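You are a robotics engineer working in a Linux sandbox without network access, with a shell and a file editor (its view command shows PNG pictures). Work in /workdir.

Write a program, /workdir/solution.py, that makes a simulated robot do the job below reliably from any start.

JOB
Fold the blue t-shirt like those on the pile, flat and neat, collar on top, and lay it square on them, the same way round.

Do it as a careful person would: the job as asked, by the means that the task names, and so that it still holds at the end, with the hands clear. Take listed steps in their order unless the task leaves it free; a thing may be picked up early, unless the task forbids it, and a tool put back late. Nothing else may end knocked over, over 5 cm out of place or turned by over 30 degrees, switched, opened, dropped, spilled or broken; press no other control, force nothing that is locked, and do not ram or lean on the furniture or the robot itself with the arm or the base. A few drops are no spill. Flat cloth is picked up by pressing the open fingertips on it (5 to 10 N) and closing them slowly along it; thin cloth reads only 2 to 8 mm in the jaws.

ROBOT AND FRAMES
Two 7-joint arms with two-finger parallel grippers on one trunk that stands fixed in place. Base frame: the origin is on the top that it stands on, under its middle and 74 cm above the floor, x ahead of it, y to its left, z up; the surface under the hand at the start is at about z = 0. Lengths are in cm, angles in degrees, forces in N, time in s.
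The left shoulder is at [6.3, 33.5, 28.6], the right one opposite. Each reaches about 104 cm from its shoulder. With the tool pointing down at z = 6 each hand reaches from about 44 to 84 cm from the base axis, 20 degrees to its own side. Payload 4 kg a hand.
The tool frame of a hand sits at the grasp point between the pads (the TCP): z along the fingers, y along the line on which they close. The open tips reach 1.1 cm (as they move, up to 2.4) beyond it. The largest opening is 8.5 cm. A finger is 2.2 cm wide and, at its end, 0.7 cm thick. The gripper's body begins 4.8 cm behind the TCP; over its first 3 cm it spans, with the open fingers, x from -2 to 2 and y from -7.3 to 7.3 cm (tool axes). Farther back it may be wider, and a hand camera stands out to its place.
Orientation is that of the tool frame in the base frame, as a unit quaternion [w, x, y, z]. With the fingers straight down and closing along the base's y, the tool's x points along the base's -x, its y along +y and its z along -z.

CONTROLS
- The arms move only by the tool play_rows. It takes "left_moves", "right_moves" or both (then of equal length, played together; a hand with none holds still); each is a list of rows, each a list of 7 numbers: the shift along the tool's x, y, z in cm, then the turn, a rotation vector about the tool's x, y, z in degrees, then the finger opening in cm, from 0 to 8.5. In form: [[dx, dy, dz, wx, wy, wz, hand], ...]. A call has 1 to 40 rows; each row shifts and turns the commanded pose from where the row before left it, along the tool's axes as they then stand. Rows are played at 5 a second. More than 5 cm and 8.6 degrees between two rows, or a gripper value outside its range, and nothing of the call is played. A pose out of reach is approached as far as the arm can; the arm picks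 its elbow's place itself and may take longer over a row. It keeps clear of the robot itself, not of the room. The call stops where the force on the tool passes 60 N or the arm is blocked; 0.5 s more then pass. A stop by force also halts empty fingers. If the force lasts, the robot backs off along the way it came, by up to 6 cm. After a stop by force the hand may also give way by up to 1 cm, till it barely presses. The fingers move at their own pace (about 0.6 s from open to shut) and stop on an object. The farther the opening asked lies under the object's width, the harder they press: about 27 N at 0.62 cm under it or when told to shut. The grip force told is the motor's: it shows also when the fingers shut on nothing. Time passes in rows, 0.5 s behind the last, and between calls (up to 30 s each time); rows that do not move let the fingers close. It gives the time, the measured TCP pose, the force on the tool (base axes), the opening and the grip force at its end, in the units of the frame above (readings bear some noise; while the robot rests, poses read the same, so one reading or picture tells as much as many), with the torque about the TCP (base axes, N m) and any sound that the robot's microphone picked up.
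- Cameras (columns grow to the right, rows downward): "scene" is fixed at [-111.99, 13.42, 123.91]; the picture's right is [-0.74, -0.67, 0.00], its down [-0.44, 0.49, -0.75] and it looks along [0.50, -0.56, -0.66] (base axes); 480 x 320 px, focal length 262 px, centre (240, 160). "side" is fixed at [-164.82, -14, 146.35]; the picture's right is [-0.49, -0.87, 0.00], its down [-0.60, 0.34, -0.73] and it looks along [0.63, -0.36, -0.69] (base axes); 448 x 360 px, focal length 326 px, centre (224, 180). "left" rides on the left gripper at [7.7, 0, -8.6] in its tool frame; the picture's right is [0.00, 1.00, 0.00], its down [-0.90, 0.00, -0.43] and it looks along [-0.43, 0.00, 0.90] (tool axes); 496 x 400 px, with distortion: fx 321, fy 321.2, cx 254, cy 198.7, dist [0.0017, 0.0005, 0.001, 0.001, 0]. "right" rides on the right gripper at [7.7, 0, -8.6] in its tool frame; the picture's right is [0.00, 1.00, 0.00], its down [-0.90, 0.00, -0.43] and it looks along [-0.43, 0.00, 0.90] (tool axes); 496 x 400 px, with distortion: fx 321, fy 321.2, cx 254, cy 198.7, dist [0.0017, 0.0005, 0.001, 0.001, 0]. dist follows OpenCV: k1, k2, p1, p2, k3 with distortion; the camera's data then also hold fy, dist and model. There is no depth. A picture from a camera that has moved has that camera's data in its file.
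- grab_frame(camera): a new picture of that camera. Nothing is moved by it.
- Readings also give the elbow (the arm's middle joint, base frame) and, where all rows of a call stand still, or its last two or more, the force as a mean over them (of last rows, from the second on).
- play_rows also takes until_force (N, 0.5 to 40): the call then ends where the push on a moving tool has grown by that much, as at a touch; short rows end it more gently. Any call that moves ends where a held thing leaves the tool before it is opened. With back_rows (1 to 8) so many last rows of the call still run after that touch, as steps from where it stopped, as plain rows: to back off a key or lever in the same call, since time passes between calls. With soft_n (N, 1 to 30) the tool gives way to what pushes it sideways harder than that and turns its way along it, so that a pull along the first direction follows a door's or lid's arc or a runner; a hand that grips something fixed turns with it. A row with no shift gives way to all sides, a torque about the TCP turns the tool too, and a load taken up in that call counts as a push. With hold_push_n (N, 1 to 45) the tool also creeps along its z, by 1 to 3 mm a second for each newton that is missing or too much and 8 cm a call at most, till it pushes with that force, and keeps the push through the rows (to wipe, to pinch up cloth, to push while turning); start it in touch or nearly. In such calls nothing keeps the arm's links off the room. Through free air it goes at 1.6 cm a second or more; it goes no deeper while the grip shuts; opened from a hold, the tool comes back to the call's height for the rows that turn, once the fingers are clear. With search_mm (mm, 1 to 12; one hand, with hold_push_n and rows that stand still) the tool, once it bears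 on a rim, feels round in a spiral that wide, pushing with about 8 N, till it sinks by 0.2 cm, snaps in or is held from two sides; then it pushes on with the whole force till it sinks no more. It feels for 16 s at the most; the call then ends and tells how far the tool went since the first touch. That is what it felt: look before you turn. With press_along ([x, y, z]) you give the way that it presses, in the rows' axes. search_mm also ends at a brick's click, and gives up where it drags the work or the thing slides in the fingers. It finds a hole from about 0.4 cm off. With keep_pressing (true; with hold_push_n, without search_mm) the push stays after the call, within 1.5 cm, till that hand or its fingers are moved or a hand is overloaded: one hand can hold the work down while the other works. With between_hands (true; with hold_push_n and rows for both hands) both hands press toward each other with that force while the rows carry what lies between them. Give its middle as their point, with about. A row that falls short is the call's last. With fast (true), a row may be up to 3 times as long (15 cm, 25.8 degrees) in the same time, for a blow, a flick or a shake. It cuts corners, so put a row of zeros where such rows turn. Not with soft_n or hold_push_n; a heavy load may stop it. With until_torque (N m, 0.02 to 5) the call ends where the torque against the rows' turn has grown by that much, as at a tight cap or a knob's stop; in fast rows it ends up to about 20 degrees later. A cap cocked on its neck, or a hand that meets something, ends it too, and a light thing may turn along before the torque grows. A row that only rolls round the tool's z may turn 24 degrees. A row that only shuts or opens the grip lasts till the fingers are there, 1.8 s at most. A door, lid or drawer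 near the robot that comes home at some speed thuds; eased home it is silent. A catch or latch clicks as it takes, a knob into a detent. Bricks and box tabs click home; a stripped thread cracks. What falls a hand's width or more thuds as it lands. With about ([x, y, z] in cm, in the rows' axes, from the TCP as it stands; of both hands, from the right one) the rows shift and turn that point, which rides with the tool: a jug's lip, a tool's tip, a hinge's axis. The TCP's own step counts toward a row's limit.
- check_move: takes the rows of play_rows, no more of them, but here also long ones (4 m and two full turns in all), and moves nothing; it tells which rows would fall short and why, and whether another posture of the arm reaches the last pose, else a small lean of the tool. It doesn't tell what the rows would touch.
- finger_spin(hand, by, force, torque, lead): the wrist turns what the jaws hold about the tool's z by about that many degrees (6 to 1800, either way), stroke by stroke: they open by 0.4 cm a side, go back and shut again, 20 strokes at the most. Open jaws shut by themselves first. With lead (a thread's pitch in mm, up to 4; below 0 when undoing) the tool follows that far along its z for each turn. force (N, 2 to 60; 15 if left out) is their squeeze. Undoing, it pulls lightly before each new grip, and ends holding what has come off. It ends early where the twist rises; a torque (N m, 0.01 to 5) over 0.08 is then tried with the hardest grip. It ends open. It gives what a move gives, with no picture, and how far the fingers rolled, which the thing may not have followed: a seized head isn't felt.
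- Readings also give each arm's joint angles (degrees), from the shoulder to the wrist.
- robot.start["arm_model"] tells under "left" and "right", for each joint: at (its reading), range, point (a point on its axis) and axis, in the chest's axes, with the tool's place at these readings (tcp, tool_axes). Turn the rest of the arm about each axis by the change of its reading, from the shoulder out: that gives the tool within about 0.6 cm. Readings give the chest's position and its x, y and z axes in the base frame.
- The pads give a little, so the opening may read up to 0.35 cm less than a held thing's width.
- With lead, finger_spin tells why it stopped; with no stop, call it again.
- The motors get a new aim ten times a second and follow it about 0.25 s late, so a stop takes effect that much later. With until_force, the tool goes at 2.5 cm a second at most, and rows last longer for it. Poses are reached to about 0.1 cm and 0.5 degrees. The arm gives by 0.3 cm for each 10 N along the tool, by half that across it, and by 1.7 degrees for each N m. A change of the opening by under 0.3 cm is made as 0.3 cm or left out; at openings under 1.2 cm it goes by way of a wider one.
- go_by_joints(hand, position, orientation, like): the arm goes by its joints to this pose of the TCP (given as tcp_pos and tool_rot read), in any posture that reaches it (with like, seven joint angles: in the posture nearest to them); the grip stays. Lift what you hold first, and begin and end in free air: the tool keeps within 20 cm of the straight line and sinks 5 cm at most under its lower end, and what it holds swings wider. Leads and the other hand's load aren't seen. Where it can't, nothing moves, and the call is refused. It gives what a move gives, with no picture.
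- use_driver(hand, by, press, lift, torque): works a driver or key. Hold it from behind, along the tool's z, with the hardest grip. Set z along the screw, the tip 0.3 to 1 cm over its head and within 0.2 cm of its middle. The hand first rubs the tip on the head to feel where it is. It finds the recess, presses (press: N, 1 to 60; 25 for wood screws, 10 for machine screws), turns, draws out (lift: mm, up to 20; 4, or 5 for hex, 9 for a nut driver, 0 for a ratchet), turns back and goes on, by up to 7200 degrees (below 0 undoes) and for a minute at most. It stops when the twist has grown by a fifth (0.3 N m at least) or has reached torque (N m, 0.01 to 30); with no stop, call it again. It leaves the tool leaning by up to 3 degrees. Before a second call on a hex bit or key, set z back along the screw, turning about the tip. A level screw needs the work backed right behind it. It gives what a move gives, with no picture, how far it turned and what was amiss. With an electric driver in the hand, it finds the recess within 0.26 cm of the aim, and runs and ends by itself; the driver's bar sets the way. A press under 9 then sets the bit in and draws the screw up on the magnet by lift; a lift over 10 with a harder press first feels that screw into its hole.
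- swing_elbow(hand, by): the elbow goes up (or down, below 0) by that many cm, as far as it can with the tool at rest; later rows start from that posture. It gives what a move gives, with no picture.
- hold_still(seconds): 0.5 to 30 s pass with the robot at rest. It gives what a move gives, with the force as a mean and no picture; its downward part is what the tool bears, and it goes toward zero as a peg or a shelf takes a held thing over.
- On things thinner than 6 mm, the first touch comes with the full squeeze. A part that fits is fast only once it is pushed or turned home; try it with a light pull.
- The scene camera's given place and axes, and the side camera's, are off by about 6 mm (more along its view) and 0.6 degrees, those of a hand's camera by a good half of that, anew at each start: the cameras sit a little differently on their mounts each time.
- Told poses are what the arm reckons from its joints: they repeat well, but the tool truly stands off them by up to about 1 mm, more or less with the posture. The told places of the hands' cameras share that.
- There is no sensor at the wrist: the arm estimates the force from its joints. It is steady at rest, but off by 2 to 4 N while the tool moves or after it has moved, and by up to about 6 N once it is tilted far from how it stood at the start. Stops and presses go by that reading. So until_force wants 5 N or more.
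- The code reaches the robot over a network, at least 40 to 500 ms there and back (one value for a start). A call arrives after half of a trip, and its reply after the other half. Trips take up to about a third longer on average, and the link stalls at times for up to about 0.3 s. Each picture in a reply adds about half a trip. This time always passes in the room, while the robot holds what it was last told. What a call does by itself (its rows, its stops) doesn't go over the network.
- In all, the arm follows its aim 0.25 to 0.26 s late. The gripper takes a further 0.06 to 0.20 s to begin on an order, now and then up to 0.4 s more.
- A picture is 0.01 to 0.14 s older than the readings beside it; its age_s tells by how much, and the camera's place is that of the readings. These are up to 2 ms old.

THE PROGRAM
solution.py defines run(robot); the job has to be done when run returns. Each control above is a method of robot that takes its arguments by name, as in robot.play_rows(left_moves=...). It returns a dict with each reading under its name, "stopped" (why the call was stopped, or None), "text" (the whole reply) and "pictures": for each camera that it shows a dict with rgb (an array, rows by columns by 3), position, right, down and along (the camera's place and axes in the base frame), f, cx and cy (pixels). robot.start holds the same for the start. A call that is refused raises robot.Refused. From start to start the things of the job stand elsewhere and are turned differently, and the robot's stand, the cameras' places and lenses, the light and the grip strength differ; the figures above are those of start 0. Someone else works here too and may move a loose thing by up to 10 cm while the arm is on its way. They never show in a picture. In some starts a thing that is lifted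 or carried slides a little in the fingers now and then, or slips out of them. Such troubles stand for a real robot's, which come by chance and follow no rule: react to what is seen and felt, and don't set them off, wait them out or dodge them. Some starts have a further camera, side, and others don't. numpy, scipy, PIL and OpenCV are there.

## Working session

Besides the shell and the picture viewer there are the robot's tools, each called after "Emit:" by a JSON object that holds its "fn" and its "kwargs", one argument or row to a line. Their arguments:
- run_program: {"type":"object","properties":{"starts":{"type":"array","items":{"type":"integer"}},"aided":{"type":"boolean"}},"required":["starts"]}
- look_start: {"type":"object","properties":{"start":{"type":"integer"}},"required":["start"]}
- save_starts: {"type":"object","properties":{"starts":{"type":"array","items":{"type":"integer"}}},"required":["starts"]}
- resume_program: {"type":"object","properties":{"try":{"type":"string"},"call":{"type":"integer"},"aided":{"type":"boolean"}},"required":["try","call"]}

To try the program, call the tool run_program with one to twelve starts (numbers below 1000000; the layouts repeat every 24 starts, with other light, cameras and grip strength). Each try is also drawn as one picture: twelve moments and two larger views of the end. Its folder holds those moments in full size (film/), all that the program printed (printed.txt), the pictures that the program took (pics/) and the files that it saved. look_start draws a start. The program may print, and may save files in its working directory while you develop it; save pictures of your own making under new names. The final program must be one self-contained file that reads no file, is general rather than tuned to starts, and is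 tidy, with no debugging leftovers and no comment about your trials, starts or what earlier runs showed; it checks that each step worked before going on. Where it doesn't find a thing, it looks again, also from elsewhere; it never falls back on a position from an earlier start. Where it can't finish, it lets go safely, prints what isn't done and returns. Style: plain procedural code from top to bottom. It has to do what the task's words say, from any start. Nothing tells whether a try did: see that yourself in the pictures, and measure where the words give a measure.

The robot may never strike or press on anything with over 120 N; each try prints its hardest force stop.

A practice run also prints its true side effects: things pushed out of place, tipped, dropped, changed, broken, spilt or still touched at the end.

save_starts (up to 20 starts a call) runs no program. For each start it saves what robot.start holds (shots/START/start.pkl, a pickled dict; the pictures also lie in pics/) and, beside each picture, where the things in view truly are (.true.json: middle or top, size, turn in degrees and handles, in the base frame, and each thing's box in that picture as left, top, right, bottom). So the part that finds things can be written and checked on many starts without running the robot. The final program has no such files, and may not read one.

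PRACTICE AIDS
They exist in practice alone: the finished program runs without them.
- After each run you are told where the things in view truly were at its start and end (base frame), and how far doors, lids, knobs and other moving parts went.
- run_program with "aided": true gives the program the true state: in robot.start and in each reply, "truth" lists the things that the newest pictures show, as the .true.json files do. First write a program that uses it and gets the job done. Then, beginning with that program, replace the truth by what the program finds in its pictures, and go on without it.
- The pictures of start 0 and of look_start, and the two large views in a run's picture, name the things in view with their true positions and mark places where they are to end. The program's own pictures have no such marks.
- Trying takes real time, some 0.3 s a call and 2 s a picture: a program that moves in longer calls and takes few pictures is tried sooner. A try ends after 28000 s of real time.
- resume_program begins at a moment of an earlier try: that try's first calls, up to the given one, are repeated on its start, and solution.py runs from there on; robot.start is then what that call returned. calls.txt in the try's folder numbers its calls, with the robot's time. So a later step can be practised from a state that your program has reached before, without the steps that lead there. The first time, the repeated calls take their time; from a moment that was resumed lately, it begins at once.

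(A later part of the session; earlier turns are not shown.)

```bash
cd /workdir && cat motion.py dbg.py
```

```text
# ---------------------------------------------------------------- moving
# A pose is [x, y, z, lean x, lean y, yaw]: the fingers lean from straight down toward
# (lean x, lean y), in degrees, and the yaw is not wrapped, as the wrist has end stops.

def rotation(pose):
    pose = np.asarray(pose, float)
    lean = Rotation.from_rotvec(pose[..., [4, 3, 2]] * [1, -1, 0], degrees=True)
    spin = Rotation.from_rotvec(pose[..., [5, 5, 5]] * [0, 0, 1], degrees=True)
    return lean * spin * Rotation.from_euler("y", 180, degrees=True)


def other(hand):
    return HANDS[hand == "left"]


def note(reply):
    """Take over the readings of a reply."""
    for hand in HANDS:
        tcp = np.array(reply[hand + "_tcp_pos"], float)
        turn = Rotation.from_quat(np.roll(reply[hand + "_tool_rot"], -1))
        axis = turn.apply([0, 0, 1])
        lean = unit(axis[:2]) * np.degrees(np.arccos(np.clip(-axis[2], -1, 1)))
        yaw = heading((Rotation.from_rotvec([-lean[1], lean[0], 0], degrees=True) * turn).apply([-1, 0, 0]))
        if hand in state["pose"]:
            expected = state["pose"][hand][5]
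        else:
            last_joint = reply[hand + "_joint angles"][6] * (1 if hand == "right" else -1)
            expected = heading(tcp - HAND_LENGTH * axis - SHOULDER[hand]) + 180 + last_joint
        state["pose"][hand] = np.r_[tcp, lean, expected + wrap(yaw - expected)]
        state["opening"][hand] = reply[hand + "_opening"]
    state["reply"] = reply
    return reply


def arm_joints(hand, poses):
    """Elbow and wrist of an arm that keeps its elbow up, the tool's axes, and the wrist's distance."""
    axes = rotation(poses).as_matrix()
    wrist = poses[:, :3] - HAND_LENGTH * axes[:, :, 2]
    span = np.linalg.norm(wrist - SHOULDER[hand], axis=1, keepdims=True)
    out = (wrist - SHOULDER[hand]) / span
    up = units(UP - out * out[:, 2:])
    held = np.clip(span, 11, UPPER_ARM + FOREARM - 0.1)
    ahead = (UPPER_ARM ** 2 - FOREARM ** 2 + held ** 2) / (2 * held)
    elbow = SHOULDER[hand] + out * ahead + up * np.sqrt(np.maximum(UPPER_ARM ** 2 - ahead ** 2, 0))
    return elbow, wrist, axes, span[:, 0]


def arm_points(hand, poses):
    """Points along the arm, from the shoulder to the gripper's body, then the TCP and the camera."""
    elbow, wrist, axes, _ = arm_joints(hand, poses)
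    shoulder, palm = np.broadcast_to(SHOULDER[hand], elbow.shape), poses[:, :3] - 7 * axes[:, :, 2]
    links = ((shoulder, elbow, 6), (elbow, wrist, 5), (wrist, palm, 4))
    points = [a + (b - a) * (i + 1) / n for a, b, n in links for i in range(n)]
    return np.stack(points + [poses[:, :3], poses[:, :3] + axes @ CAMERA_IN_TOOL], 1)


def wrist_angles(hand, poses):
    """The arm's bearing, how far the wrist bends, and how far it and its last joint are twisted."""
    elbow, wrist, axes, _ = arm_joints(hand, poses)
    out = wrist - SHOULDER[hand]
    forearm, side = units(wrist - elbow), units(np.cross(UP, out))
    local = np.stack([np.cross(side, forearm), side, forearm], 1) @ axes
    bend = np.degrees(np.arccos(np.clip(local[:, 2, 2], -1, 1)))
    swing = np.degrees(np.arctan2(local[:, 1, 2], local[:, 0, 2]))
    swing = np.where(np.abs(swing) > 110, wrap(swing + 180), swing) * np.minimum(bend / 30, 1)
    twist = np.degrees(np.arctan2(local[:, 0, 1] - local[:, 1, 0], -local[:, 0, 0] - local[:, 1, 1]))
    bearing = np.degrees(np.arctan2(out[:, 1], out[:, 0]))
    rough = 180 + bearing - poses[:, 5]
    twist = rough + wrap(twist - rough)
    kink = np.where(local[:, 0, 2] > 0, bend, np.degrees(np.arcsin(np.abs(local[:, 1, 2]))) / 2)
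    return bearing, bend, twist, twist - swing, kink


def over(x):
    return np.maximum(x, 0) ** 2


def strain(hand, poses, beside=None, room=0.0):
    """How near each pose takes the arm to its limits, the wall, the table, the mast and the other arm."""
    elbow, wrist, _, span = arm_joints(hand, poses)
    bearing, bend, twist, last_joint, kink = wrist_angles(hand, poses)
    points = arm_points(hand, poses)
    cost = 0.3 * over(span - 68) + 6 * over(span - 72) + 4 * over(28.5 - span) + 0.2 * over(32 - span) + 0.3 * over(bend - 106)
    cost += over(19 - np.linalg.norm((wrist - SHOULDER[hand])[:, :2], axis=1))
    cost += 0.2 * over(np.maximum(np.abs(twist), np.abs(last_joint)) - 150) + 0.02 * over(np.abs(bearing) - 120)
    cost += 3 * over(WALL_ROOM - from_wall(points)).max(1)
    swing_room = from_wall((SHOULDER[hand] + wrist) / 2) - np.sqrt(np.maximum(37 ** 2 - (span / 2) ** 2, 0))
    cost += 0.15 * over(16 - from_wall(elbow)) + np.where(swing_room < 10, 0.05 * over(32 - kink), 0.015 * over(24 - kink))
    cost += 3 * over(np.minimum(poses[:, 2] + 3, 9) - points[:, -1, 2]) + over(12 - wrist[:, 2])
    cost += 3 * over(MAST_ROOM - np.linalg.norm(points[..., :2], axis=-1)).max(1)
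    feet = np.vstack([SHOULDER[arm] + COLUMN for arm in HANDS])
    cost += 2 * over(POST_ROOM - cdist(points[:, -5:].reshape(-1, 3), feet).min(1).reshape(-1, 5)).max(1)
    rival, girth = SHOULDER[other(hand)] + COLUMN, np.full(len(COLUMN), GIRTH[0])
    if beside is not None:
        rival, girth = np.vstack([rival, arm_points(other(hand), beside[None])[0]]), np.r_[girth, GIRTH + room]
    gaps = (cdist(points.reshape(-1, 3), rival) - girth).min(1).reshape(len(poses), -1) - GIRTH
    return cost + over(-gaps.min(1))


def grid(*ranges):
    return [a.ravel() for a in np.meshgrid(*[np.asarray(r, float) for r in ranges])]


def level_pose(hand, tip, yaws, beside=None, twist=0.0):
    """The least strained pose with both fingertips level at a point, with the wrist twisted about so far."""
    yaw, size = grid(yaws, np.arange(-55, 56, 2.5))
    poses = np.c_[np.zeros((len(yaw), 3)), (size * direction(yaw)).T, yaw]
    poses[:, :3] = tip - tip_of(poses)
    cost = strain(hand, poses, beside) + 0.003 * size ** 2 + 0.0004 * (wrist_angles(hand, poses)[2] - twist) ** 2
    return poses[cost.argmin()]


def ridge_poses(hand, xy, line, slack=0):
    """Poses, with their costs, whose fingertips rest level on both sides of a line."""
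    yaw, size, off = grid(heading(line) + np.arange(-360, 541, 180), np.arange(-54, 55, 9), np.unique(np.linspace(-slack, slack, 5)))
    yaw += off
    poses = np.c_[np.zeros((len(yaw), 3)), (size * direction(yaw)).T, yaw]
    poses[:, :3] = np.r_[xy[:2], 0] - tip_of(poses)
    costs = strain(hand, poses) + 0.003 * (size ** 2 + off ** 2) + 0.0002 * wrist_angles(hand, poses)[2] ** 2
    best = costs.argsort()[:30 if slack else 14]
    return poses[best], costs[best]


def clashes(lefts, rights):
    """The strain from each other's nearness, for each left pose with each right one."""
    return np.array([strain("left", lefts, pose) - strain("left", lefts) for pose in rights]).T


def best_pair(left, right, extra=0.0):
    """The cheapest pair from the poses, with their costs, of both hands, and its cost."""
    costs = left[1][:, None] + right[1] + clashes(left[0], right[0]) + extra
    i, j = np.unravel_index(costs.argmin(), costs.shape)
    return {"left": left[0][i], "right": right[0][j]}, costs[i, j]


def ridge_pair(left, right, line=None, slack=0):
    line = left - right if line is None else line
    return best_pair(ridge_poses("left", left, line, slack), ridge_poses("right", right, line, slack))


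def view_pose(hand, xy, height, yaws=None, beside=None):
    """The least strained pose whose camera looks steeply down on a point of the table."""
    yaw, size, slant = grid(np.arange(-120, 420, 15) if yaws is None else yaws,
                            np.arange(-50, 31, 5), np.arange(-15, 16, 7.5))
    poses = np.c_[np.zeros((len(yaw), 3)), (size * direction(yaw) + slant * direction(yaw + 90)).T, yaw]
    sight = rotation(poses).apply(SIGHT_IN_TOOL)
    poses[:, :3] = np.r_[xy, 0] - height * sight - rotation(poses).apply(CAMERA_IN_TOOL)
    cost = strain(hand, poses, beside) + 40 * (1 + sight[:, 2]) + 0.0001 * (yaw - state["pose"][hand][5]) ** 2
    return poses[cost.argmin()]


def moved(pose, shift):
    return pose + np.r_[shift, 0, 0, 0]


def tip_of(pose):
    return pose[..., :3] + TIP * rotation(pose).apply([0, 0, 1])


def smoothest(hand, choices, beside):
    """One pose from each set of (poses, costs), so that strain and change of pose are least."""
    before, total, links = state["pose"][hand][None], np.zeros(1), []
    for (poses, cost), rival in zip(choices, beside):
        step = cdist(poses * CHANGE, before * CHANGE, "sqeuclidean") + total
        links.append(step.argmin(1))
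        total, before = step.min(1) + cost + strain(hand, poses, rival), poses
    index, way = total.argmin(), []
    for (poses, _), link in zip(choices[::-1], links[::-1]):
        way.insert(0, poses[index])
        index = link[index]
    return way


def plan(choices):
    """Ways for one hand or both, clear of each other."""
    count = len(next(iter(choices.values())))
    ways = {hand: [None if hand in choices else state["pose"][hand]] * count for hand in HANDS}
    for hand in ("left", "right", "left") if len(choices) == 2 else choices:
        ways[hand] = smoothest(hand, choices[hand], ways[other(hand)])
    log_plan(ways, choices)  # dbg
    if max(strain(hand, ways[hand][-1][None], ways[other(hand)][-1])[0] for hand in choices) > 120:
        raise FellShort("a place is out of the arms' reach")
    return {hand: ways[hand] for hand in choices}


def linkage(hand, angles):
    """For rows of joint angles: the joints' places, the tool's place and axes, and the Jacobian."""
    model = state["robot"].start["arm_model"][hand]
    turn, shift = np.eye(3)[None], np.array(state["robot"].start["chest position"])
    points, axes = np.zeros((2, len(angles), 7, 3))
    for i, change in enumerate(np.radians(angles - model["at"]).T):
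        points[:, i], axes[:, i] = turn @ model["point"][i] + shift, turn @ model["axis"][i]
        turn = turn @ Rotation.from_rotvec(np.outer(change, model["axis"][i])).as_matrix()
        shift = points[:, i] - turn @ model["point"][i]
    tcp = turn @ model["tcp"] + shift
    jacobian = np.concatenate([np.cross(axes, tcp[:, None] - points) / 100, axes], 2).transpose(0, 2, 1)
    return points, tcp, turn @ np.transpose(model["tool_axes"]), jacobian


def follow(hand, angles, pose):
    """Rows of joint angles after a step to a pose, made like the robot does: with the least joint motion."""
    for share in (0.4, 0.6, 1.0):
        _, tcp, turn, jacobian = linkage(hand, angles)
        miss = np.c_[(pose[:3] - tcp) / 100, (rotation(pose) * Rotation.from_matrix(turn).inv()).as_rotvec()]
        back = jacobian.transpose(0, 2, 1)
        angles = angles + share * np.degrees(back @ np.linalg.solve(jacobian @ back + 4e-4 * np.eye(6), miss[..., None]))[..., 0]
    return angles


def postures(hand):
    """The arm's joint angles, and others for the same pose with the elbow swung either way."""
    found = [np.array([state["reply"][hand + "_joint angles"]], float)]
    angles = np.repeat(found[0], 2, 0)
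    swing = np.outer([1, -1], np.linalg.svd(linkage(hand, found[0])[3][0])[2][-1])
    for _ in range(9):
        free = np.linalg.svd(linkage(hand, angles)[3])[2][:, -1]
        swing = free * np.sign((free * swing).sum(1, keepdims=True))
        angles = follow(hand, angles + 16 * swing, state["pose"][hand])
        found.append(angles)
    found = np.vstack(found)
    if state["grip"][hand] > 2:
        found = np.vstack([found, wrap(found * [1, 1, 1, 1, 1, -1, 1] + [0, 0, 0, 0, 180, 0, 180])])
        flipped = wrap(found * [1, -1, 1, 1, 1, 1, 1] + [180, 0, 180, 0, 0, 0, 0])
        found = np.vstack([found, flipped[np.abs(flipped[:, 2]) < 80]])
    return found


def forecast(hand, angles, poses):
    """From each posture and at each pose: how near the arm drifts to the wall, the mast and its end stops."""
    low, high = np.transpose(state["robot"].start["arm_model"][hand]["range"])
    risks, rooms = [], []
    for pose, highest in zip(poses, arm_joints(hand, np.array(poses))[0]):
        angles = follow(hand, angles, pose)
        shoulder, elbow, wrist = linkage(hand, angles)[0][:, 1::2].transpose(1, 0, 2)
        links = np.vstack([np.linspace(shoulder, elbow, 7), np.linspace(elbow, wrist, 5)[1:-1]])
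        stops = over(np.maximum(low - angles, angles - high) + 4)[:, [0, 1, 2, 4, 6]].sum(1)
        astray = np.linalg.norm(elbow - highest, axis=1)
        risks.append(over(12 - from_wall(elbow)) + 0.15 * over(11 - np.linalg.norm(links[..., :2], axis=-1).min(0))
                     + 0.05 * stops + 0.05 * over(astray - 15) + 0.001 * astray ** 2)
        rooms.append(from_wall(elbow))
    return np.array(risks).T, np.array(rooms).T


def safe_steps(hand, poses):
    """How many of the poses the arm can pass safely, after taking a better posture if there is need."""
    aloft = tip_of(state["pose"][hand])[2] > 6
    if tip_of(state["pose"][hand])[2] > 25:
        raise_elbow(hand, 8.0)
    choices, reply = postures(hand), state["reply"]
    risks = forecast(hand, choices, [state["pose"][hand], *poses])[0]
    lasts = np.argmax(np.c_[risks - risks.min(0) > 2.5, np.ones(len(risks))], axis=1)
    best = (risks.mean(1) + 0.003 * np.abs(choices - choices[0]).max(1) - lasts).argmin()
    if lasts[0] < (lasts[best] if lasts[best] > len(poses) else min(lasts[best] - 2, 12)):
        try:
            if aloft:
                note(state["robot"].go_by_joints(hand=hand, position=reply[hand + "_tcp_pos"],
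                                                 orientation=reply[hand + "_tool_rot"], like=choices[best].tolist()))
                lasts[0] = lasts[best]
                log("posture")  # dbg
                print("   wanted", hand, choices[best].round())  # dbg
        except state["robot"].Refused:
            log("refused")  # dbg
        if lasts[0] < lasts[best]:
            raise_elbow(hand)
    poses = poses if lasts[0] > len(poses) else poses[:max(lasts[0] - 3, 3)]
    if steps_off_wall(hand, poses) < len(poses):
        raise_elbow(hand)
    clear = steps_off_wall(hand, poses)
    if clear == 0:
        raise FellShort("an elbow would meet the wall")
    return clear if clear == len(poses) else max(clear - 2, 1)


def steps_off_wall(hand, poses):
    rooms = forecast(hand, np.array([state["reply"][hand + "_joint angles"]], float), poses)[1][0]
    return int(np.argmax(np.r_[rooms < 9, True]))


def raise_elbow(hand, slack=3.5):
    if np.linalg.norm(arm_joints(hand, state["pose"][hand][None])[0][0] - state["reply"][hand + "_elbow"]) > slack:
        note(state["robot"].swing_elbow(hand=hand, by=15))
        log("swing " + hand)  # dbg


def arcs(goals):
    """Sets of poses, with their costs, along arcs about the shoulders."""
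    count = 2 + int(max(np.linalg.norm((goal - state["pose"][hand]) * [1, 1, 1, 0.3, 0.3, 0.2])
                        for hand, goal in goals.items()) / 9)
    choices = {}
    for hand, goal in goals.items():
        start, shoulder = state["pose"][hand], SHOULDER[hand][:2]
        radii = [np.linalg.norm(pose[:2] - shoulder) for pose in (start, goal)]
< truncated lines 295-317 >
...  raise Trouble("a place is out of the arms' reach")


def steps_through(ways, pace):
    """Cut the hands' ways, given by equally many poses, into poses one row apart."""
    at_now = {hand: state["pose"][hand] for hand in ways}
    steps = {hand: [] for hand in ways}
    for leg in zip(*ways.values()):
        goal = dict(zip(ways, leg))
        changes = [goal[hand] - at_now[hand] for hand in ways]
        count = int(np.ceil(max(max(np.linalg.norm(c[:3]) / pace, np.linalg.norm(c[3:5]) / 9.0,
                                    abs(c[5]) / 15.0, 0.01) for c in changes)))
        for hand, change in zip(ways, changes):
            steps[hand] += [at_now[hand] + change * (i + 1) / count for i in range(count)]
        at_now = goal
    return steps


def play(steps, grips=None, **options):
    """Play poses one row apart; grips holds an opening, or one for each row, for a hand."""
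    count = len(next(iter(steps.values())))
    grips = {hand: np.broadcast_to((grips or {}).get(hand, state["grip"][hand]), count) for hand in steps}
    for first in range(0, count, 40):
        moves = {}
        for hand, poses in steps.items():
            rows, before = [], state["pose"][hand]
            for pose, grip in zip(poses[first:first + 40], grips[hand][first:first + 40]):
                back = rotation(before).inv()
                rows.append([*back.apply(pose[:3] - before[:3]).tolist(),
                             *(back * rotation(pose)).as_rotvec(degrees=True).tolist(), float(grip)])
                before = pose
            moves[hand + "_moves"] = rows
            state["grip"][hand] = rows[-1][6]
            state["pose"][hand] = before
        predict(steps, first)  # dbg
        aims = dict(state["pose"])
        reply = note(state["robot"].play_rows(**moves, **(options or {"fast": True})))
        log("play")  # dbg
        if "until_force" in options:
            return
        if reply["stopped"]:
            raise (Slipped if "left the tool" in reply["stopped"] else Trouble)(reply["stopped"])
        if max(np.linalg.norm((aims[hand] - state["pose"][hand])[:3]) for hand in steps) > 3:
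            raise FellShort("a place is out of the arms' reach")


def travel(ways, grips=None, pace=5.0):
    """Move along the ways, halting where an arm needs another posture and skipping what it cannot reach."""
    steps, setbacks = steps_through(ways, pace), 0
    while all(steps.values()):
        count = min(safe_steps(hand, poses) if state.get("wall") else len(poses) for hand, poses in steps.items())
        try:
            play({hand: poses[:count] for hand, poses in steps.items()}, grips)
        except FellShort:
            setbacks += 1
            away = sum(np.linalg.norm((np.array(poses[:count]) - state["pose"][hand]) * CHANGE, axis=1) for hand, poses in steps.items())
            rest = {hand: poses[away.argmin() + 1 + setbacks // 2:] for hand, poses in steps.items()}
            if setbacks > 5 or not all(rest.values()):
                raise
            for hand in steps:
                raise_elbow(hand)
            steps, count = steps_through(rest, 1.3 * pace), 0
        steps = {hand: poses[count:] for hand, poses in steps.items()}


def wait(seconds):
    note(state["robot"].hold_still(seconds=seconds))
    log("wait")  # dbg


def prepared(hand, reply):
    """A hand's picture with the table turned grey, and a mask of what the robot itself leaves free."""
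    cam = dict(reply["pictures"][hand])
    white = state["white"].setdefault(hand, table_colour(cam["rgb"]))
    cam["rgb"] = np.clip(cam["rgb"] * (140 / white), 0, 255).astype(np.uint8)
    cam["position"] = np.asarray(cam["position"], float)
    free = np.zeros(cam["rgb"].shape[:2], np.uint8)
    free[2:-2, 2:-2] = 1
    pose, half = state["pose"][hand], state["opening"][hand] / 2
    end = TIP + 0.1 - 0.07 * half ** 2
    for side in (-1, 1):
        finger = [(x, side * y, z) for x in (-1.3, 1.3)
                  for y, z in ((half - 0.3, end), (half + 1.2, end), (half - 0.3, -4.5), (half + 4.2, -4.5))]
        corners = project(cam, pose[:3] + rotation(pose).apply(finger))
        cv2.fillConvexPoly(free, cv2.convexHull(corners.astype(np.int32)), 0)
    links = [(np.zeros(3), 100 * UP, 3.0)]
    for arm in HANDS:
        elbow, at_now = np.array(state["reply"][arm + "_elbow"]), state["pose"][arm]
        links += [(SHOULDER[arm] * [1, 1, 0], SHOULDER[arm], 5.5), (SHOULDER[arm], elbow, 6.0)]
        if arm != hand:
            wrist, palm, camera = at_now[:3] + rotation(at_now).apply(
                [[0, 0, -HAND_LENGTH], [0, 0, -7], CAMERA_IN_TOOL])
            links += [(elbow, wrist, 6.0), (wrist, palm, 6.0), (palm, camera, 4.0), (palm, at_now[:3], 4.0)]
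    for start, stop, radius in links:
        points = np.linspace(start, stop, 25)
        for (u, v), depth in zip(project(cam, points), (points - cam["position"]) @ cam["along"]):
            if depth > 8:
                cv2.circle(free, (int(u), int(v)), int(cam["f"] * radius / depth), 0, -1)
    cam["free"] = free
    return cam


def picture(hand):
    cam = prepared(hand, state["robot"].grab_frame(camera=hand))
    keep(cam)  # dbg
    return cam


def touch_height(pose):
    """Height of the TCP over a surface on which the fingertips rest."""
    lean = np.radians(np.linalg.norm(pose[3:5]))
    return TIP * np.cos(lean) + 1.0 * np.sin(lean)


def pinch(poses, gap=4.0, surface=0.0):
    """Come down on the cloth with open fingers and gather it."""
    low = {hand: np.r_[pose[:2], surface + touch_height(pose), pose[3:]] for hand, pose in poses.items()}
    for hand, way in steps_through({hand: [pose, moved(pose, [0, 0, 7])] for hand, pose in low.items()}, 5.0).items():
        safe_steps(hand, way)
        raise_elbow(hand)
    steps = steps_through({hand: [moved(pose, [0, 0, 2.5])] for hand, pose in low.items()}, 5.0)
    coming = len(next(iter(steps.values())))
    rubs = [0, 0, 0, 0, 0, 0, 0.15, -0.1, 0.1]      # a row that stood still would wait for the fingers
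    shut = np.array([0, 0, 0, 0, 0.2, 0.4, 0.6, 0.8, 1])
    heights = [1.0, 0.3, -0.1, -0.12, -0.1, -0.06, -0.02, 0.02, 0.09] - 0.07 * np.maximum((gap * (1 - shut) / 2) ** 2 - 4, 0)
    for hand, pose in low.items():
        steps[hand] += [moved(pose, np.r_[direction(pose[5]) * rub, height]) for rub, height in zip(rubs, heights)]
    play(steps, {hand: gap * (1 - np.r_[np.zeros(coming), shut]) for hand in poses})
    wait(0.5)


def pose_of(position, turn, near_yaw):
    """Poses from rotations, with the yaw nearest to the given one."""
    axis = turn.apply([0, 0, 1])
    size = np.degrees(np.arccos(np.clip(-axis[..., 2:], -1, 1)))
    lean = axis[..., :2] / np.maximum(np.linalg.norm(axis[..., :2], axis=-1, keepdims=True), 1e-9) * size
    upright = Rotation.from_rotvec(lean[..., [1, 0, 0]] * [-1, 1, 0], degrees=True) * turn
    side = upright.apply([-1, 0, 0])
    yaw = near_yaw + wrap(np.degrees(np.arctan2(side[..., 1], side[..., 0])) - near_yaw)
    return np.concatenate([position, lean, yaw[..., None]], -1)


def supple(tip, grasp, turn, toward):
    return hinged(tip, grasp, turn, toward, 2.4)


def hinged(tip, grasp, turn, toward, give=1.0):
    """Poses, with their costs, of a hand that holds a fold; the fold is a hinge for it."""
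    hinge, skew, twist = grid(np.arange(-84, 85, 6), give * np.arange(-30, 31, 10), give * np.arange(-24, 25, 12))
    turns = (Rotation.from_rotvec(np.outer(turn + twist, UP), degrees=True)
             * Rotation.from_rotvec(np.outer(hinge, np.r_[direction(grasp[5]), 0]), degrees=True)
             * rotation(grasp) * Rotation.from_rotvec(np.outer(skew, [0, 1, 0]), degrees=True))
    wanted = toward @ direction(grasp[5] + turn + 90)
    return (pose_of(tip - TIP * turns.apply([0, 0, 1]), turns, grasp[5] + turn),
            0.0015 * (hinge - wanted) ** 2 + 0.02 * (skew ** 2 + twist ** 2) / give ** 2)


def loose(tip, grasp, turn, toward):
    """Poses, with their costs, of a hand that holds a corner, which bends any way."""
    lean_x, lean_y, twist = grid(*[np.arange(-75, 76, 15)] * 3)
    poses = np.c_[np.zeros((len(twist), 3)), lean_x, lean_y, grasp[5] + turn + twist]
    poses[:, :3] = tip - tip_of(poses)
    cost = 0.0005 * ((lean_x - toward[0]) ** 2 + (lean_y - toward[1]) ** 2 + twist ** 2)
    allowed = np.hypot(lean_x, lean_y) < 85
    return poses[allowed], cost[allowed]


def carry(grasps, stations, pace=4.0, holding=hinged):
    """Take cloth held at two places through stations of (left tip, right tip, wanted lean)."""
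    before = np.r_[tip_of(state["pose"]["left"]), tip_of(state["pose"]["right"]), 0, 0]
    first = heading(grasps["left"][:2] - grasps["right"][:2])
    turn = np.mean([state["pose"][hand][5] - grasps[hand][5] for hand in HANDS])
    choices = {hand: [] for hand in HANDS}
    for station in map(np.concatenate, stations):
        count = int(np.linalg.norm((station - before)[:6].reshape(2, 3), axis=1).max() / (2 * pace)) + 1
        for left, right, toward in (np.split(s, [3, 6]) for s in np.linspace(before, station, count + 1)[1:]):
            turn += wrap(heading(left - right) - first - turn)
            choices["left"].append(holding(left, grasps["left"], turn, toward))
            choices["right"].append(holding(right, grasps["right"], turn, toward))
        before = station
    travel(plan(choices), None, pace)


def tips():
    return [tip_of(state["pose"][hand]) for hand in HANDS]


def let_go(hands=HANDS, gap=3.0, rise=10.0, sweep=LEVEL):
    """Open, sweep over what was held to lay it flat, or else draw back from under it, and go up."""
    steps = {}
    for hand in hands:
        pose = state["pose"][hand]
        away = sweep if np.any(sweep) else -3 * rotation(pose).apply([0, 0, 1])[:2]
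        steps[hand] = [moved(pose, [0, 0, z]) for z in (0.15, 0.3, 0.45)]
        steps[hand] += [moved(pose, np.r_[away * share, 0.3]) for share in (0.3, 0.65, 1)]
        steps[hand] += [moved(pose, np.r_[away, rise * share]) for share in (0.2, 0.55, 1)]
    play(steps, {hand: gap for hand in hands})


import time, builtins, traceback, sys
LOGF = [None]
def print(*a, **k):
    if os.environ.get('FAKE'): return builtins.print(*a)
    if LOGF[0] is None: LOGF[0] = open('log.txt', 'w')
    builtins.print(*a, file=LOGF[0], flush=True)
def guarded(f):
    def g(robot):
        try: f(robot)
        except Exception as e:
            print(traceback.format_exc()); builtins.print('EXC', repr(e)[:150])
    return g
T0 = time.time()
TB = {}
def table(ang, D, pile):
    n = direction(ang); t = left_of(n)
    TB.update(n=n, t=t, D=D, u0=np.array(pile[:2]) @ t, ang=ang); state['wall'] = (n, D)
def T(u, w, z=None):
    p = TB['t'] * (u + TB['u0']) + TB['n'] * (TB['D'] - w)
    return p if z is None else np.r_[p, z]
def UW(p):
    p = np.array(p, float)
    if not TB: return p[:3].round(1).tolist()
    return np.r_[p[:2] @ TB['t'] - TB['u0'], TB['D'] - p[:2] @ TB['n'], p[2:3]].round(1).tolist()
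def log(tag):
    r = state['reply']
    print(f"[{time.time()-T0:.0f}s t={r.get('t')}] {tag}", r['stopped'] or '', *[f"{h[0]}:{UW(r[h+'_tcp_pos'])} {state['pose'][h][3:].round().astype(int).tolist()} F{np.round(r[h+'_ft_force']).astype(int).tolist()} o{r[h+'_opening']}" for h in HANDS], *[f'{k}: {v}' for k, v in r.items() if 'reach' in k or 'sound' in k or 'short' in k or 'clear' in k], flush=True)
    print('      J', *[f"{np.round(r[h+'_joint angles']).astype(int).tolist()} dE{np.linalg.norm(arm_joints(h,state['pose'][h][None])[0][0]-r[h+'_elbow']):.0f} c{strain(h,state['pose'][h][None],state['pose'][other(h)])[0]:.0f}" for h in HANDS], *[f"{h[0]}err{np.abs(q-r[h+'_joint angles']).max():.0f} w{w:.0f}" for h,(q,w) in state.pop('pred',{}).items()])
def log_truth(r):
    for t in r.get('truth', []):
        if t['name'] == 'blue t-shirt':
            s = f"   own {[UW(c) for c in t['own_corners']]} neck {UW(t['neck'])} open {t['lies_open']} top {t['top_z']}"
            if s != state.get('tr'): print(s); state['tr'] = s
        if t['name'].startswith('folded') and t['centre'][2] > 2: print('   slab', UW(t['centre']), round(t['yaw'] + 90 - TB['ang'], 1))
def begin(robot):
    state.update(robot=robot, pose={}, opening={}, grip={}, white={})
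    note(robot.start)
    state['grip'] = {h: (0.0 if state['opening'][h] < 1.5 else min(8.5, state['opening'][h])) for h in HANDS}
def snap(*cams):
    for c in cams:
        try: picture(c)
        except state['robot'].Refused: pass
def hold(s):
    note(state['robot'].hold_still(seconds=s)); log('hold')

def log_plan(ways, choices):
    for h in choices:
        c = [strain(h, p[None], q)[0] for p, q in zip(ways[h], ways[other(h)])]
        if max(c) > 8 or VERBOSE: print('   plan', h, np.round(c).astype(int).tolist(), 'worst', UW(ways[h][int(np.argmax(c))]), ways[h][int(np.argmax(c))][3:].round())
VERBOSE = False

import pickle, os
NK = [0]
def keep(cam):
    NK[0] += 1
    pickle.dump((cam, dict(state['pose']), state.get('wall')), open(f'cam{NK[0]:02d}.pkl', 'wb'))
    print('   cam', NK[0])
def truth_table(robot):
    tr = robot.start.get('truth')
    if not tr: return
    pile = max((t for t in tr if t['name'].startswith('folded')), key=lambda t: t['centre'][2], default=None)
    if pile: print('   true pile', UW(pile['centre']), pile['yaw'] + 90 - TB['ang'])
def anchor(xy):
    w = state['wall']; table(heading(w[0]), w[1], xy); state['wall'] = w
    print('   R', UW(SHOULDER['right']), 'pole', UW([0, 0]), 'L', UW(SHOULDER['left']))
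def film(*cams):
    for c in cams or ('scene',):
        try: log_truth(state['robot'].grab_frame(camera=c))
        except state['robot'].Refused: pass
def show(tag, *xs):
    def f(x):
        if isinstance(x, dict): return {k: f(v) for k, v in x.items() if k not in ('cloth', 'view')}
        if isinstance(x, tuple) and len(x) == 2 and np.shape(x[0]) == np.shape(x[1]) == (2,): return ('F', UW(x[0]), round(float(wrap(heading(-x[1]) - heading(state['wall'][0]))), 1))
        if isinstance(x, (list, tuple)): return [f(v) for v in x]
        if isinstance(x, np.ndarray): return UW(x) if x.ndim == 1 else x.round(1).tolist()
        return round(float(x), 2) if isinstance(x, (float, np.floating)) else x
    print('   *', tag, *[f(x) for x in xs], flush=True)

def predict(steps, first):
    state['pred'] = {}
    if not state.get('wall'): return
    for h, poses in steps.items():
        q = np.array([state['reply'][h + '_joint angles']], float); w = 99
        for p in poses[first:first + 40]:
            q = follow(h, q, p); w = min(w, from_wall(linkage(h, q)[0][0, 3]))
        state['pred'][h] = q[0], w

def stereo():
    if os.environ.get('FAKE') or not V.stereo: return
    fr = state['pile']['frame']; near = place(fr, 0, 18)
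    overview(near, 5, 52); p0 = state['pose']['right'].copy(); n = NK[0]
    for dx, dy in ((-9, -2), (-5, -9), (4, -7)):
        travel({'right': [moved(p0, np.r_[place(fr, dx, dy) - fr[0], 0])]}, None, 9); picture('right')
    film('right'); show('stereo', fr, n)
```

```bash
cd /workdir && cat core.py; cat sm.sh an3.py zm.py hmap.py util.py
```

```text
"""Fold the crumpled blue t-shirt and lay it on the pile of folded ones."""
from itertools import product

import cv2
import numpy as np
from scipy.spatial.distance import cdist
from scipy.spatial.transform import Rotation

HANDS = ("left", "right")
SHOULDER = {"left": np.array([6.0, 33.0, 28.6]), "right": np.array([6.0, -33.0, 28.6])}
UPPER_ARM, FOREARM, HAND_LENGTH = 42.1, 31.4, 31.0
CAMERA_IN_TOOL = np.array([7.7, 0.0, -8.6])
SIGHT_IN_TOOL = np.array([-0.31, 0.0, 0.95])    # the middle of what the fingers leave of the picture
TIP = 2.35          # shut fingertips beyond the TCP
UP = np.array([0.0, 0.0, 1.0])
COLUMN = np.outer([-24, -16, -8, 0], UP)        # an arm's foot, from its shoulder
GIRTH = np.array([7, 8, 9, 10, 11, 12, 11, 10, 9, 8, 7, 7, 7, 7, 7, 5, 4.5])    # room around an arm's points
WALL_ROOM = np.array([9] * 14 + [8, 0, 6])
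MAST_ROOM = np.array([12.5] * 9 + [11, 9.5, 9, 9, 9, 9.5, 6.5, 7.5])
POST_ROOM = np.array([14, 14.5, 14.5, 11, 11.5])    # of the hand's points from the arms' feet
CHANGE = np.array([0.12, 0.12, 0.12, 0.06, 0.06, 0.04])     # weights of a change of pose
SAFE_HEIGHT = 20.0
REACH = 103.8       # of the fingertips from the shoulder
LEVEL = np.zeros(2)
TABLE_DEPTH = 68.0
COLLAR_TO_SUN = 18.0
HALF_BODY = 23.3
PX = 5.0            # pixels per cm in top views

state = {}


class Trouble(Exception):
    """A step did not work."""


class FellShort(Trouble):
    """An arm did not get where it was sent."""


class Slipped(Trouble):
    """A hand does not hold the cloth."""


def unit(v):
    v = np.asarray(v, float)
    return v / max(np.linalg.norm(v), 1e-9)


def units(rows):
    return rows / np.maximum(np.linalg.norm(rows, axis=-1, keepdims=True), 1e-9)


def heading(v):
    return np.degrees(np.arctan2(v[1], v[0]))


def direction(degrees):
    return np.array([np.cos(np.radians(degrees)), np.sin(np.radians(degrees))])


def left_of(v):
    return np.array([-v[1], v[0]])


def wrap(degrees):
    return (degrees + 180.0) % 360.0 - 180.0


def from_wall(xy):
    return state["wall"][1] - np.asarray(xy)[..., :2] @ state["wall"][0]


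def along_wall(xy):
    return np.asarray(xy)[..., :2] @ left_of(state["wall"][0])


def spot(along, out, *height):
    """The point so far to the left of the robot, along the wall, and so far out from the wall."""
    normal, distance = state["wall"]
    return np.r_[along * left_of(normal) + (distance - out) * normal, height]


# A shirt's frame is its origin and the direction from its collar down; x runs across it, to the left.

def place(frame, x, y, *height):
    return np.r_[frame[0] - x * left_of(frame[1]) + y * frame[1], height]


def local(frame, xy):
    return (np.asarray(xy)[..., :2] - frame[0]) @ np.c_[-left_of(frame[1]), frame[1]]


# ---------------------------------------------------------------- seeing

def project(cam, points):
    d = np.asarray(points, float) - np.asarray(cam["position"])
    depth = d @ np.asarray(cam["along"])
    safe = np.maximum(depth, 1e-3)
    x, y = d @ np.asarray(cam["right"]) / safe, d @ np.asarray(cam["down"]) / safe
    if cam.get("dist") is not None:
        k1, k2, p1, p2, k3 = cam["dist"]
        r = np.minimum(x * x + y * y, 2.0)
        g = 1 + k1 * r + k2 * r * r + k3 * r ** 3
        x, y = (x * g + 2 * p1 * x * y + p2 * (r + 2 * x * x),
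                y * g + p1 * (r + 2 * y * y) + 2 * p2 * x * y)
    uv = np.stack([cam["cx"] + cam["f"] * x, cam["cy"] + cam.get("fy", cam["f"]) * y], -1)
    uv[depth < 1] = -1000
    return uv


def to_plane(cam, u, v, z):
    rays = (np.outer((u - cam["cx"]) / cam["f"], cam["right"])
            + np.outer((v - cam["cy"]) / cam.get("fy", cam["f"]), cam["down"]) + cam["along"])
    reach = (z - cam["position"][2]) / np.minimum(rays[:, 2:], -1e-3)
    return (np.asarray(cam["position"]) + rays * reach)[:, :2]


def table_colour(rgb):
    pixels = rgb.reshape(-1, 3).astype(float)
    plain = (np.ptp(pixels, axis=1) < 0.35 * pixels[:, 0]) & (pixels[:, 0] > pixels[:, 2]) & (pixels[:, 0] > 70)
    return np.median(pixels[plain], 0) if plain.sum() > 500 else np.array([155.0, 148.0, 130.0])


def colours(rgb):
    """Masks of the shirts' blue and of the yellow print, in a picture whose table is grey."""
    r, g, b = cv2.split(cv2.GaussianBlur(rgb.astype(np.float32), (0, 0), 0.8))
    blue = b - r > 0.2 * (b + r) + 3
    greener = cv2.GaussianBlur(blue * (g - r - 0.38 * (b - r)), (0, 0), 3) > 0.5
    return blue & ~greener, (r - b > 0.25 * (r + b)) & (g > 0.7 * r) & (r > 80)


def top_view(cams, middle, half, z):
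    """The plane at height z as seen from above; rows run along the base's x, columns along its y."""
    steps = (np.arange(int(2 * half * PX)) + 0.5) / PX - half
    x, y = np.meshgrid(middle[0] + steps, middle[1] + steps, indexing="ij")
    points = np.stack([x, y, np.full_like(x, z)], -1)
    rgb, best = np.zeros(x.shape + (3,), np.uint8), np.zeros(x.shape)
    for cam in cams:
        uv = project(cam, points).astype(np.float32)
        free = cv2.remap(cam["free"], uv[..., 0], uv[..., 1], cv2.INTER_NEAREST)
        steep = free * (cam["position"][2] - z) / np.linalg.norm(points - cam["position"], axis=-1)
        take = steep > best
        rgb[take] = cv2.remap(cam["rgb"], uv[..., 0], uv[..., 1], cv2.INTER_LINEAR)[take]
        best = np.maximum(best, steep)
    blue, yellow = colours(rgb)
    seen = best > 0
    return {"rgb": rgb, "seen": seen, "blue": blue & seen, "yellow": yellow & seen,
            "xy": points[..., :2], "origin": points[0, 0, :2]}


def at(view, layer, xy):
    index = np.rint((np.asarray(xy) - view["origin"]) * PX).astype(int)
    index = np.clip(index, 0, layer.shape[0] - 1)
    return layer[index[..., 0], index[..., 1]]


def disc(radius):
    size = 2 * int(round(radius * PX)) + 1
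    return cv2.getStructuringElement(cv2.MORPH_ELLIPSE, (size, size))


def blobs(mask, least_area):
    """Filled connected pieces of a mask, the largest first."""
    contours, _ = cv2.findContours(mask.astype(np.uint8), cv2.RETR_EXTERNAL, cv2.CHAIN_APPROX_NONE)
    found = []
    for contour in sorted(contours, key=cv2.contourArea, reverse=True):
        if cv2.contourArea(contour) >= least_area * PX * PX:
            found.append(cv2.drawContours(np.zeros(mask.shape, np.uint8), [contour], -1, 1, -1) > 0)
    return found


def outline(view, mask, spacing=0.25):
    """A blob's rim as evenly spaced points, counter-clockwise, and which of them are truly its rim."""
    contours, _ = cv2.findContours(mask.astype(np.uint8), cv2.RETR_EXTERNAL, cv2.CHAIN_APPROX_NONE)
    rim = max(contours, key=cv2.contourArea)[:, 0, ::-1] / PX + view["origin"]
    rim = (np.roll(rim, 1, 0) + rim + np.roll(rim, -1, 0)) / 3
    if np.sum(rim[:, 0] * np.roll(rim[:, 1], -1) - rim[:, 1] * np.roll(rim[:, 0], -1)) < 0:
        rim = rim[::-1]
    closed = np.vstack([rim, rim[:1]])
    length = np.r_[0, np.cumsum(np.linalg.norm(np.diff(closed, axis=0), axis=1))]
    marks = np.arange(0, length[-1], spacing)
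    rim = np.c_[np.interp(marks, length, closed[:, 0]), np.interp(marks, length, closed[:, 1])]
    inner = cv2.erode(view["seen"].astype(np.uint8), disc(0.6), borderValue=0)
    return rim, at(view, inner, rim) > 0


def fit_line(points):
    middle = points.mean(0)
    _, spread, axes = np.linalg.svd(points - middle, full_matrices=False)
    along = axes[0] * np.sign(axes[0] @ (points[-1] - points[0]) + 1e-9)
    return middle, along, spread[1] / np.sqrt(len(points))


def square_corners(rim, real, arm=7.0, slack=16.0, rough=0.16):
    """Convex corners of about a right angle with two straight edges."""
    n, k = len(rim), int(arm / 0.25)
    back, ahead = np.roll(rim, k, 0) - rim, np.roll(rim, -k, 0) - rim
    angle = np.degrees(np.arctan2(ahead[:, 0] * back[:, 1] - ahead[:, 1] * back[:, 0],
                                  (ahead * back).sum(1))) % 360
    found = []
    for i in np.nonzero(angle < 125)[0]:
        near = np.arange(i - k, i + k + 1) % n
        if angle[i] > angle[near[k // 2:-(k // 2)]].min() or not real[near].all():
            continue
        p, a, rough_a = fit_line(rim[near[k - 3::-1]])
        q, b, rough_b = fit_line(rim[near[k + 3:]])
        spread = np.degrees(np.arccos(np.clip(a @ b, -1, 1)))
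        if abs(spread - 90) < slack and max(rough_a, rough_b) < rough:
            tip = p + a * np.linalg.solve(np.c_[a, -b], q - p)[0]
            found.append({"tip": tip, "back": a, "ahead": b, "index": i,
                          "flaw": abs(spread - 90) / slack + (rough_a + rough_b) / rough})
    return found


def find_wall(cams):
    """The wall's foot: a thin dark line with plain, light surfaces on both sides."""
    points, weights = [], []
    for cam in cams:
        rgb = cv2.GaussianBlur(cam["rgb"].astype(np.float32), (0, 0), 1.2)
        grey = rgb.mean(2)
        closed = cv2.morphologyEx(grey, cv2.MORPH_CLOSE, np.ones((15, 15), np.uint8))
        plain = ((rgb.max(2) - rgb.min(2) < 0.26 * rgb.max(2)) & (closed > 0.6 * np.median(grey))
                 & (rgb[..., 2] < 1.28 * rgb[..., 0]))
        plain = cv2.erode(plain.astype(np.uint8) & cam["free"], np.ones((21, 21), np.uint8))
        depth = 1 - grey / np.maximum(closed, 1)
        v, u = np.nonzero((depth > 0.06) & (plain > 0))
        points.append(to_plane(cam, u, v, 0.0))
        weights.append(np.minimum(depth[v, u], 0.25))
    points, weights = np.vstack(points), np.concatenate(weights)
    best = (0.0, 0.0, 0.0)
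    for angle in np.arange(-90, 90, 0.5):
        votes, edges = np.histogram(points @ direction(angle), np.arange(20, 110, 0.25), weights=weights)
        votes = np.convolve(votes, np.ones(3), "same")
        if votes.max() > best[0]:
            best = (votes.max(), angle, edges[votes.argmax()] + 0.125)
    return (direction(best[1]), best[2]) if best[0] > 25 else None


def find_prints(view):
    """Frames of the prints in view, with the cloth around each: a sun, with lettering below it."""
    found = []
    for cloth in blobs(view["blue"], 300):
        inner = cv2.erode(cloth.astype(np.uint8), disc(1.0)) > 0
        discs = cv2.morphologyEx((view["yellow"] & inner).astype(np.uint8), cv2.MORPH_OPEN, disc(0.8))
        for sun in blobs(discs, 6):
            centre = view["xy"][sun].mean(0)
            away = np.linalg.norm(view["xy"] - centre, axis=-1)
            ring = inner & view["seen"] & (away > 5.4) & (away < 12.5)
            red = view["rgb"][..., 0]
            letters = view["xy"][ring & ~view["yellow"] & (red > 1.5 * np.median(red[ring]))]
            if len(letters) > 6 * PX * PX:
                middle, along, _ = fit_line(letters)
                down = left_of(along) * np.sign(left_of(along) @ (middle - centre))
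                found.append(((centre, down), cloth))
    return found


def edge_line(along, across):
    """Offset and slope of a straight edge, from points of which a few may stray."""
    if len(along) < 24:
        return None
    half = len(along) // 2
    order = np.argsort(along)
    a, b = order[:half], order[-half:]
    slope = np.median((across[b] - across[a]) / np.maximum(along[b] - along[a], 1e-3))
    return np.median(across - slope * along), slope


def collar_height(x, y):
    """Where the collar's two tips lie along a shirt, from rim points in its print's frame."""
    tips = [y[(side * x > 3) & (side * x < 11) & (y < -10) & (y > -25)] for side in (-1, 1)]
    return None if min(map(len, tips)) < 12 else np.mean([tip.min() for tip in tips])


def folded_shape(view, frame, cloth):
    """Frame at the collar, width and length of a folded shirt that is seen whole."""
    rim, real = outline(view, cloth)
    for _ in range(2):
        x, y = local(frame, rim[real]).T
        near = (np.abs(x) < 10) & (y > 9) & (y < 25)
        end = edge_line(x[near], y[near])
        if end is None:
            return None
        frame = (frame[0], direction(heading(frame[1]) + np.degrees(np.arctan(end[1]))))
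    x, y = local(frame, rim[real]).T
    sides = [x[(side * x > 8) & (side * x < 19) & (y > -10) & (y < end[0] - 3)] for side in (-1, 1)]
    collar = collar_height(x, y)
    if collar is None or min(map(len, sides)) < 40:
        return None
    right, left = map(np.median, sides)
    return {"frame": (place(frame, (left + right) / 2, collar), frame[1]), "sun": frame[0],
            "width": left - right, "length": end[0] - collar}
#!/bin/bash
for d in $(ls -d runs/$1_start* | sort -t t -k3n -V); do s=${d##*start}; echo -n "$s: "; grep -E "\* (open|shirt)" $d/log.txt | tr -d "(),'F[]*" | tr -s ' \n' ' '; grep -E "own" $d/log.txt | grep -o "top .*" | tail -2 | tr '\n' ' '; grep " wait " $d/log.txt | grep -v '\*' | tail -2 | grep -o " o[-0-9.]*" | tr -d '\n'; grep -E "^(<run|[A-Z][a-zA-Z]*Error)" $d/log.txt | cut -c1-120 | tr '\n' ' '; echo; done
import sys,glob,re
for run in sys.argv[1:]:
  for r in sorted(glob.glob(f'runs/{run}_start*'),key=lambda r:int(r.split('start')[1])):
    log=open(r+'/log.txt').read();out=r[5:].ljust(12)
    for tag in('open','shirt'):
        i=log.find('* '+tag)
        if i<0: continue
        ls=[l for l in log[i:].split('\n') if l.startswith('[')]
        k=[j for j,l in enumerate(ls) if ' wait ' in l]
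        if not k: continue
        os_=[re.findall(r' o([-\d.]+)',l) for l in ls[k[0]:] if 'swing' not in l and 'posture' not in l]
        seq=[]
        for o in os_:
            if float(o[0])>2: break
            if not seq or o!=seq[-1]: seq.append(o)
        out+=' | L '+' '.join(o[0] for o in (seq[0],seq[-1]))+' R '+' '.join(o[1] for o in (seq[0],seq[-1]))
    m=re.search(r"\* shirt \(.*?\) ([\d.]+)",log);t=re.findall(r'top ([\d.]+)',log)
    print(out,m.group(1) if m else '',t[-1] if t else '')
# zm.py RUN cols scale which(starts) : enhanced zoom of the 'end:i' picture. env I=index, BOX=x0,x1,y0,y1 (pile frame)
import sys,glob,re,os;from util import *
ims=[];names=[];k=float(sys.argv[3]);x0,x1,y0,y1=map(float,os.environ.get('BOX','-19,19,-4,41').split(','))
for tag in sys.argv[4].split(','):
    r=f'runs/{sys.argv[1]}_start{tag}';s=int(tag);log=open(r+'/log.txt').read()
    m=list(re.finditer(r"\* end \('F', \[([-\d.]+), ([-\d.]+)\], ([-\d.]+)\)",log))
    if not m: continue
    m=m[int(os.environ.get('I',-1))];u,w,a=map(float,m.groups());a=np.radians(a)
    cam=pickle.load(open(sorted(glob.glob(r+'/cam*.pkl'))[int(re.findall(r'cam (\d+)',log[:m.start()])[-1])-1],'rb'))[0]
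    X,Y=np.meshgrid(np.arange(x1,x0,-1/k),np.arange(y0,y1,1/k));uv=proj(cam,tframe(s)(u+X*np.cos(a)-Y*np.sin(a),w+X*np.sin(a)+Y*np.cos(a),5.2))[0].astype(np.float32)
    im=cv2.remap(np.ascontiguousarray(cam['rgb'][...,::-1]),uv[...,0],uv[...,1],cv2.INTER_CUBIC).astype(np.float32)
    b=np.median(im[im[...,0]>im[...,2]+20][:,0]);im=np.clip(255*(np.clip(im,0,999)/b*0.72)**1.5,0,255).astype(np.uint8)
    cv2.rectangle(im,(int((x1-14.3)*k),int((-1.1-y0)*k)),(int((x1+14.3)*k),int((36.1-y0)*k)),(0,200,0));ims.append(im);names.append(tag)
cv2.imwrite('v/a.png',mont(ims,int(sys.argv[2]),None,names))
# hmap.py RUN u0 u1 w0 w1 zbase groups(comma lists of picture numbers)
import sys,glob
from util import *
run=sorted(glob.glob(f'runs/{sys.argv[1]}*'))[-1];s=int(run.split('start')[1]);u0,u1,w0,w1,zb=map(float,sys.argv[2:7])
k=8;out=[]
for grp in sys.argv[7:]:
    cams=[loadpic(glob.glob(f'{run}/pics/{int(n):03d}_*.png')[0]) for n in grp.split(',')]
    zs=np.arange(zb-0.5,zb+8,0.2);vol=[];rgbs=[]
    for z in zs:
        ims=[tortho(c,s,z,u0,u1,w0,w1,k,False).astype(np.float32) for c in cams]
        g=[np.log(i.sum(2)+20) for i in ims];g=[cv2.GaussianBlur(a,(0,0),1.2)-cv2.GaussianBlur(a,(0,0),10) for a in g]
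        g=[a/np.sqrt(cv2.GaussianBlur(a*a,(0,0),6)+1e-4) for a in g]
        vol.append(cv2.GaussianBlur(np.var(g,0),(0,0),7));rgbs.append(np.median(ims,0))
    vol=np.array(vol);i=vol.argmin(0);h=cv2.medianBlur(zs[i].astype(np.float32),5)-zb
    rgb=np.take_along_axis(np.array(rgbs),i[None,...,None],0)[0].astype(np.uint8)
    blue=(rgb[...,0].astype(int)-rgb[...,2]>15)
    col=cv2.applyColorMap(np.clip(h/7*255,0,255).astype(np.uint8),cv2.COLORMAP_TURBO);col[~blue]//=4
    for y in range(16,h.shape[0],28):
        for x in range(14,h.shape[1],32):
            if blue[y,x]: cv2.putText(col,f'{h[y,x]:.1f}',(x-12,y+4),0,.38,(0,0,0))
    print(np.percentile(h[blue],[5,25,50,75,95]).round(1));out+=[rgb,col]
cv2.imwrite('v/a.png',mont(out,4))
import numpy as np,cv2,pickle,json
from mont import mont
def proj(c,P):
    d=np.asarray(P,float)-np.asarray(c['position'])
    z=d@np.asarray(c['along']);x=d@np.asarray(c['right'])/z;y=d@np.asarray(c['down'])/z
    if 'dist' in c:
        k1,k2,p1,p2,k3=c['dist'];r=x*x+y*y;g=1+k1*r+k2*r*r+k3*r**3
        x,y=x*g+2*p1*x*y+p2*(r+2*x*x),y*g+p1*(r+2*y*y)+2*p2*x*y
    return np.stack([c['cx']+c['f']*x,c['cy']+c.get('fy',c['f'])*y],-1),z
def ortho(c,x0=-40,x1=100,y0=-100,y1=70,s=4,z=0):
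    # rows: x from x1 down to x0; cols: y from y1 to y0
    X,Y=np.meshgrid(np.arange(x1,x0,-1/s),np.arange(y1,y0,-1/s),indexing='ij')
    uv,d=proj(c,np.stack([X,Y,np.full_like(X,z)],-1))
    uv[d<1]=-1000
    uv=uv.astype(np.float32)
    return cv2.remap(np.ascontiguousarray(c['rgb'][...,::-1]),uv[...,0],uv[...,1],cv2.INTER_LINEAR)
def grid(im,x0=-40,x1=100,y0=-100,y1=70,s=4,step=20):
    for x in range(int(np.ceil(x0/step))*step,int(x1)+1,step):
        for y in range(int(np.ceil(y0/step))*step,int(y1)+1,step):
            cv2.drawMarker(im,(int((y1-y)*s),int((x1-x)*s)),(0,0,255),0,6)
        cv2.putText(im,str(x),(0,int((x1-x)*s)),0,.35,(0,255,255))
    for y in range(int(np.ceil(y0/step))*step,int(y1)+1,step): cv2.putText(im,str(y),(int((y1-y)*s),10),0,.35,(0,255,255))
    return im
def start(s): return pickle.load(open(f'/workdir/shots/{s}/start.pkl','rb'))
def loadpic(path):
    c=json.load(open(path[:-4]+'.json'));c['rgb']=cv2.imread(path)[...,::-1].copy();return c
LAY=pickle.load(open('/workdir/layouts.pkl','rb'))
def tframe(s):
    L=LAY[s%24];a=45 if L['a']>20 else 0;D=45 if a else 65
    n=np.array([np.cos(np.radians(a)),np.sin(np.radians(a)),0]);t=np.array([-n[1],n[0],0]);u0=np.array(L['pile']['centre'])@t
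    return lambda u,w,z:(np.asarray(u)[...,None]+u0)*t+(D-np.asarray(w)[...,None])*n+[0,0,z]
def tortho(c,s,z=1,u0=-22,u1=90,w0=-3,w1=72,k=8,g=True):
    U,W=np.meshgrid(np.arange(u1,u0,-1/k),np.arange(w0,w1,1/k))
    uv,d=proj(c,tframe(s)(U,W,z));uv[d<1]=-1000;uv=uv.astype(np.float32)
    im=cv2.remap(np.ascontiguousarray(c['rgb'][...,::-1]),uv[...,0],uv[...,1],cv2.INTER_CUBIC)
    if g:
        for u in range(int(np.ceil(u0/10))*10,int(u1)+1,10):
            cv2.putText(im,str(u),(int((u1-u)*k)-8,12),0,.4,(0,255,255))
            for w in range(int(np.ceil(w0/10))*10,int(w1),10): cv2.drawMarker(im,(int((u1-u)*k),int((w-w0)*k)),(0,0,255),0,6)
        for w in range(int(np.ceil(w0/10))*10,int(w1),10): cv2.putText(im,str(w),(0,int((w-w0)*k)+4),0,.4,(0,255,255))
    return im
```

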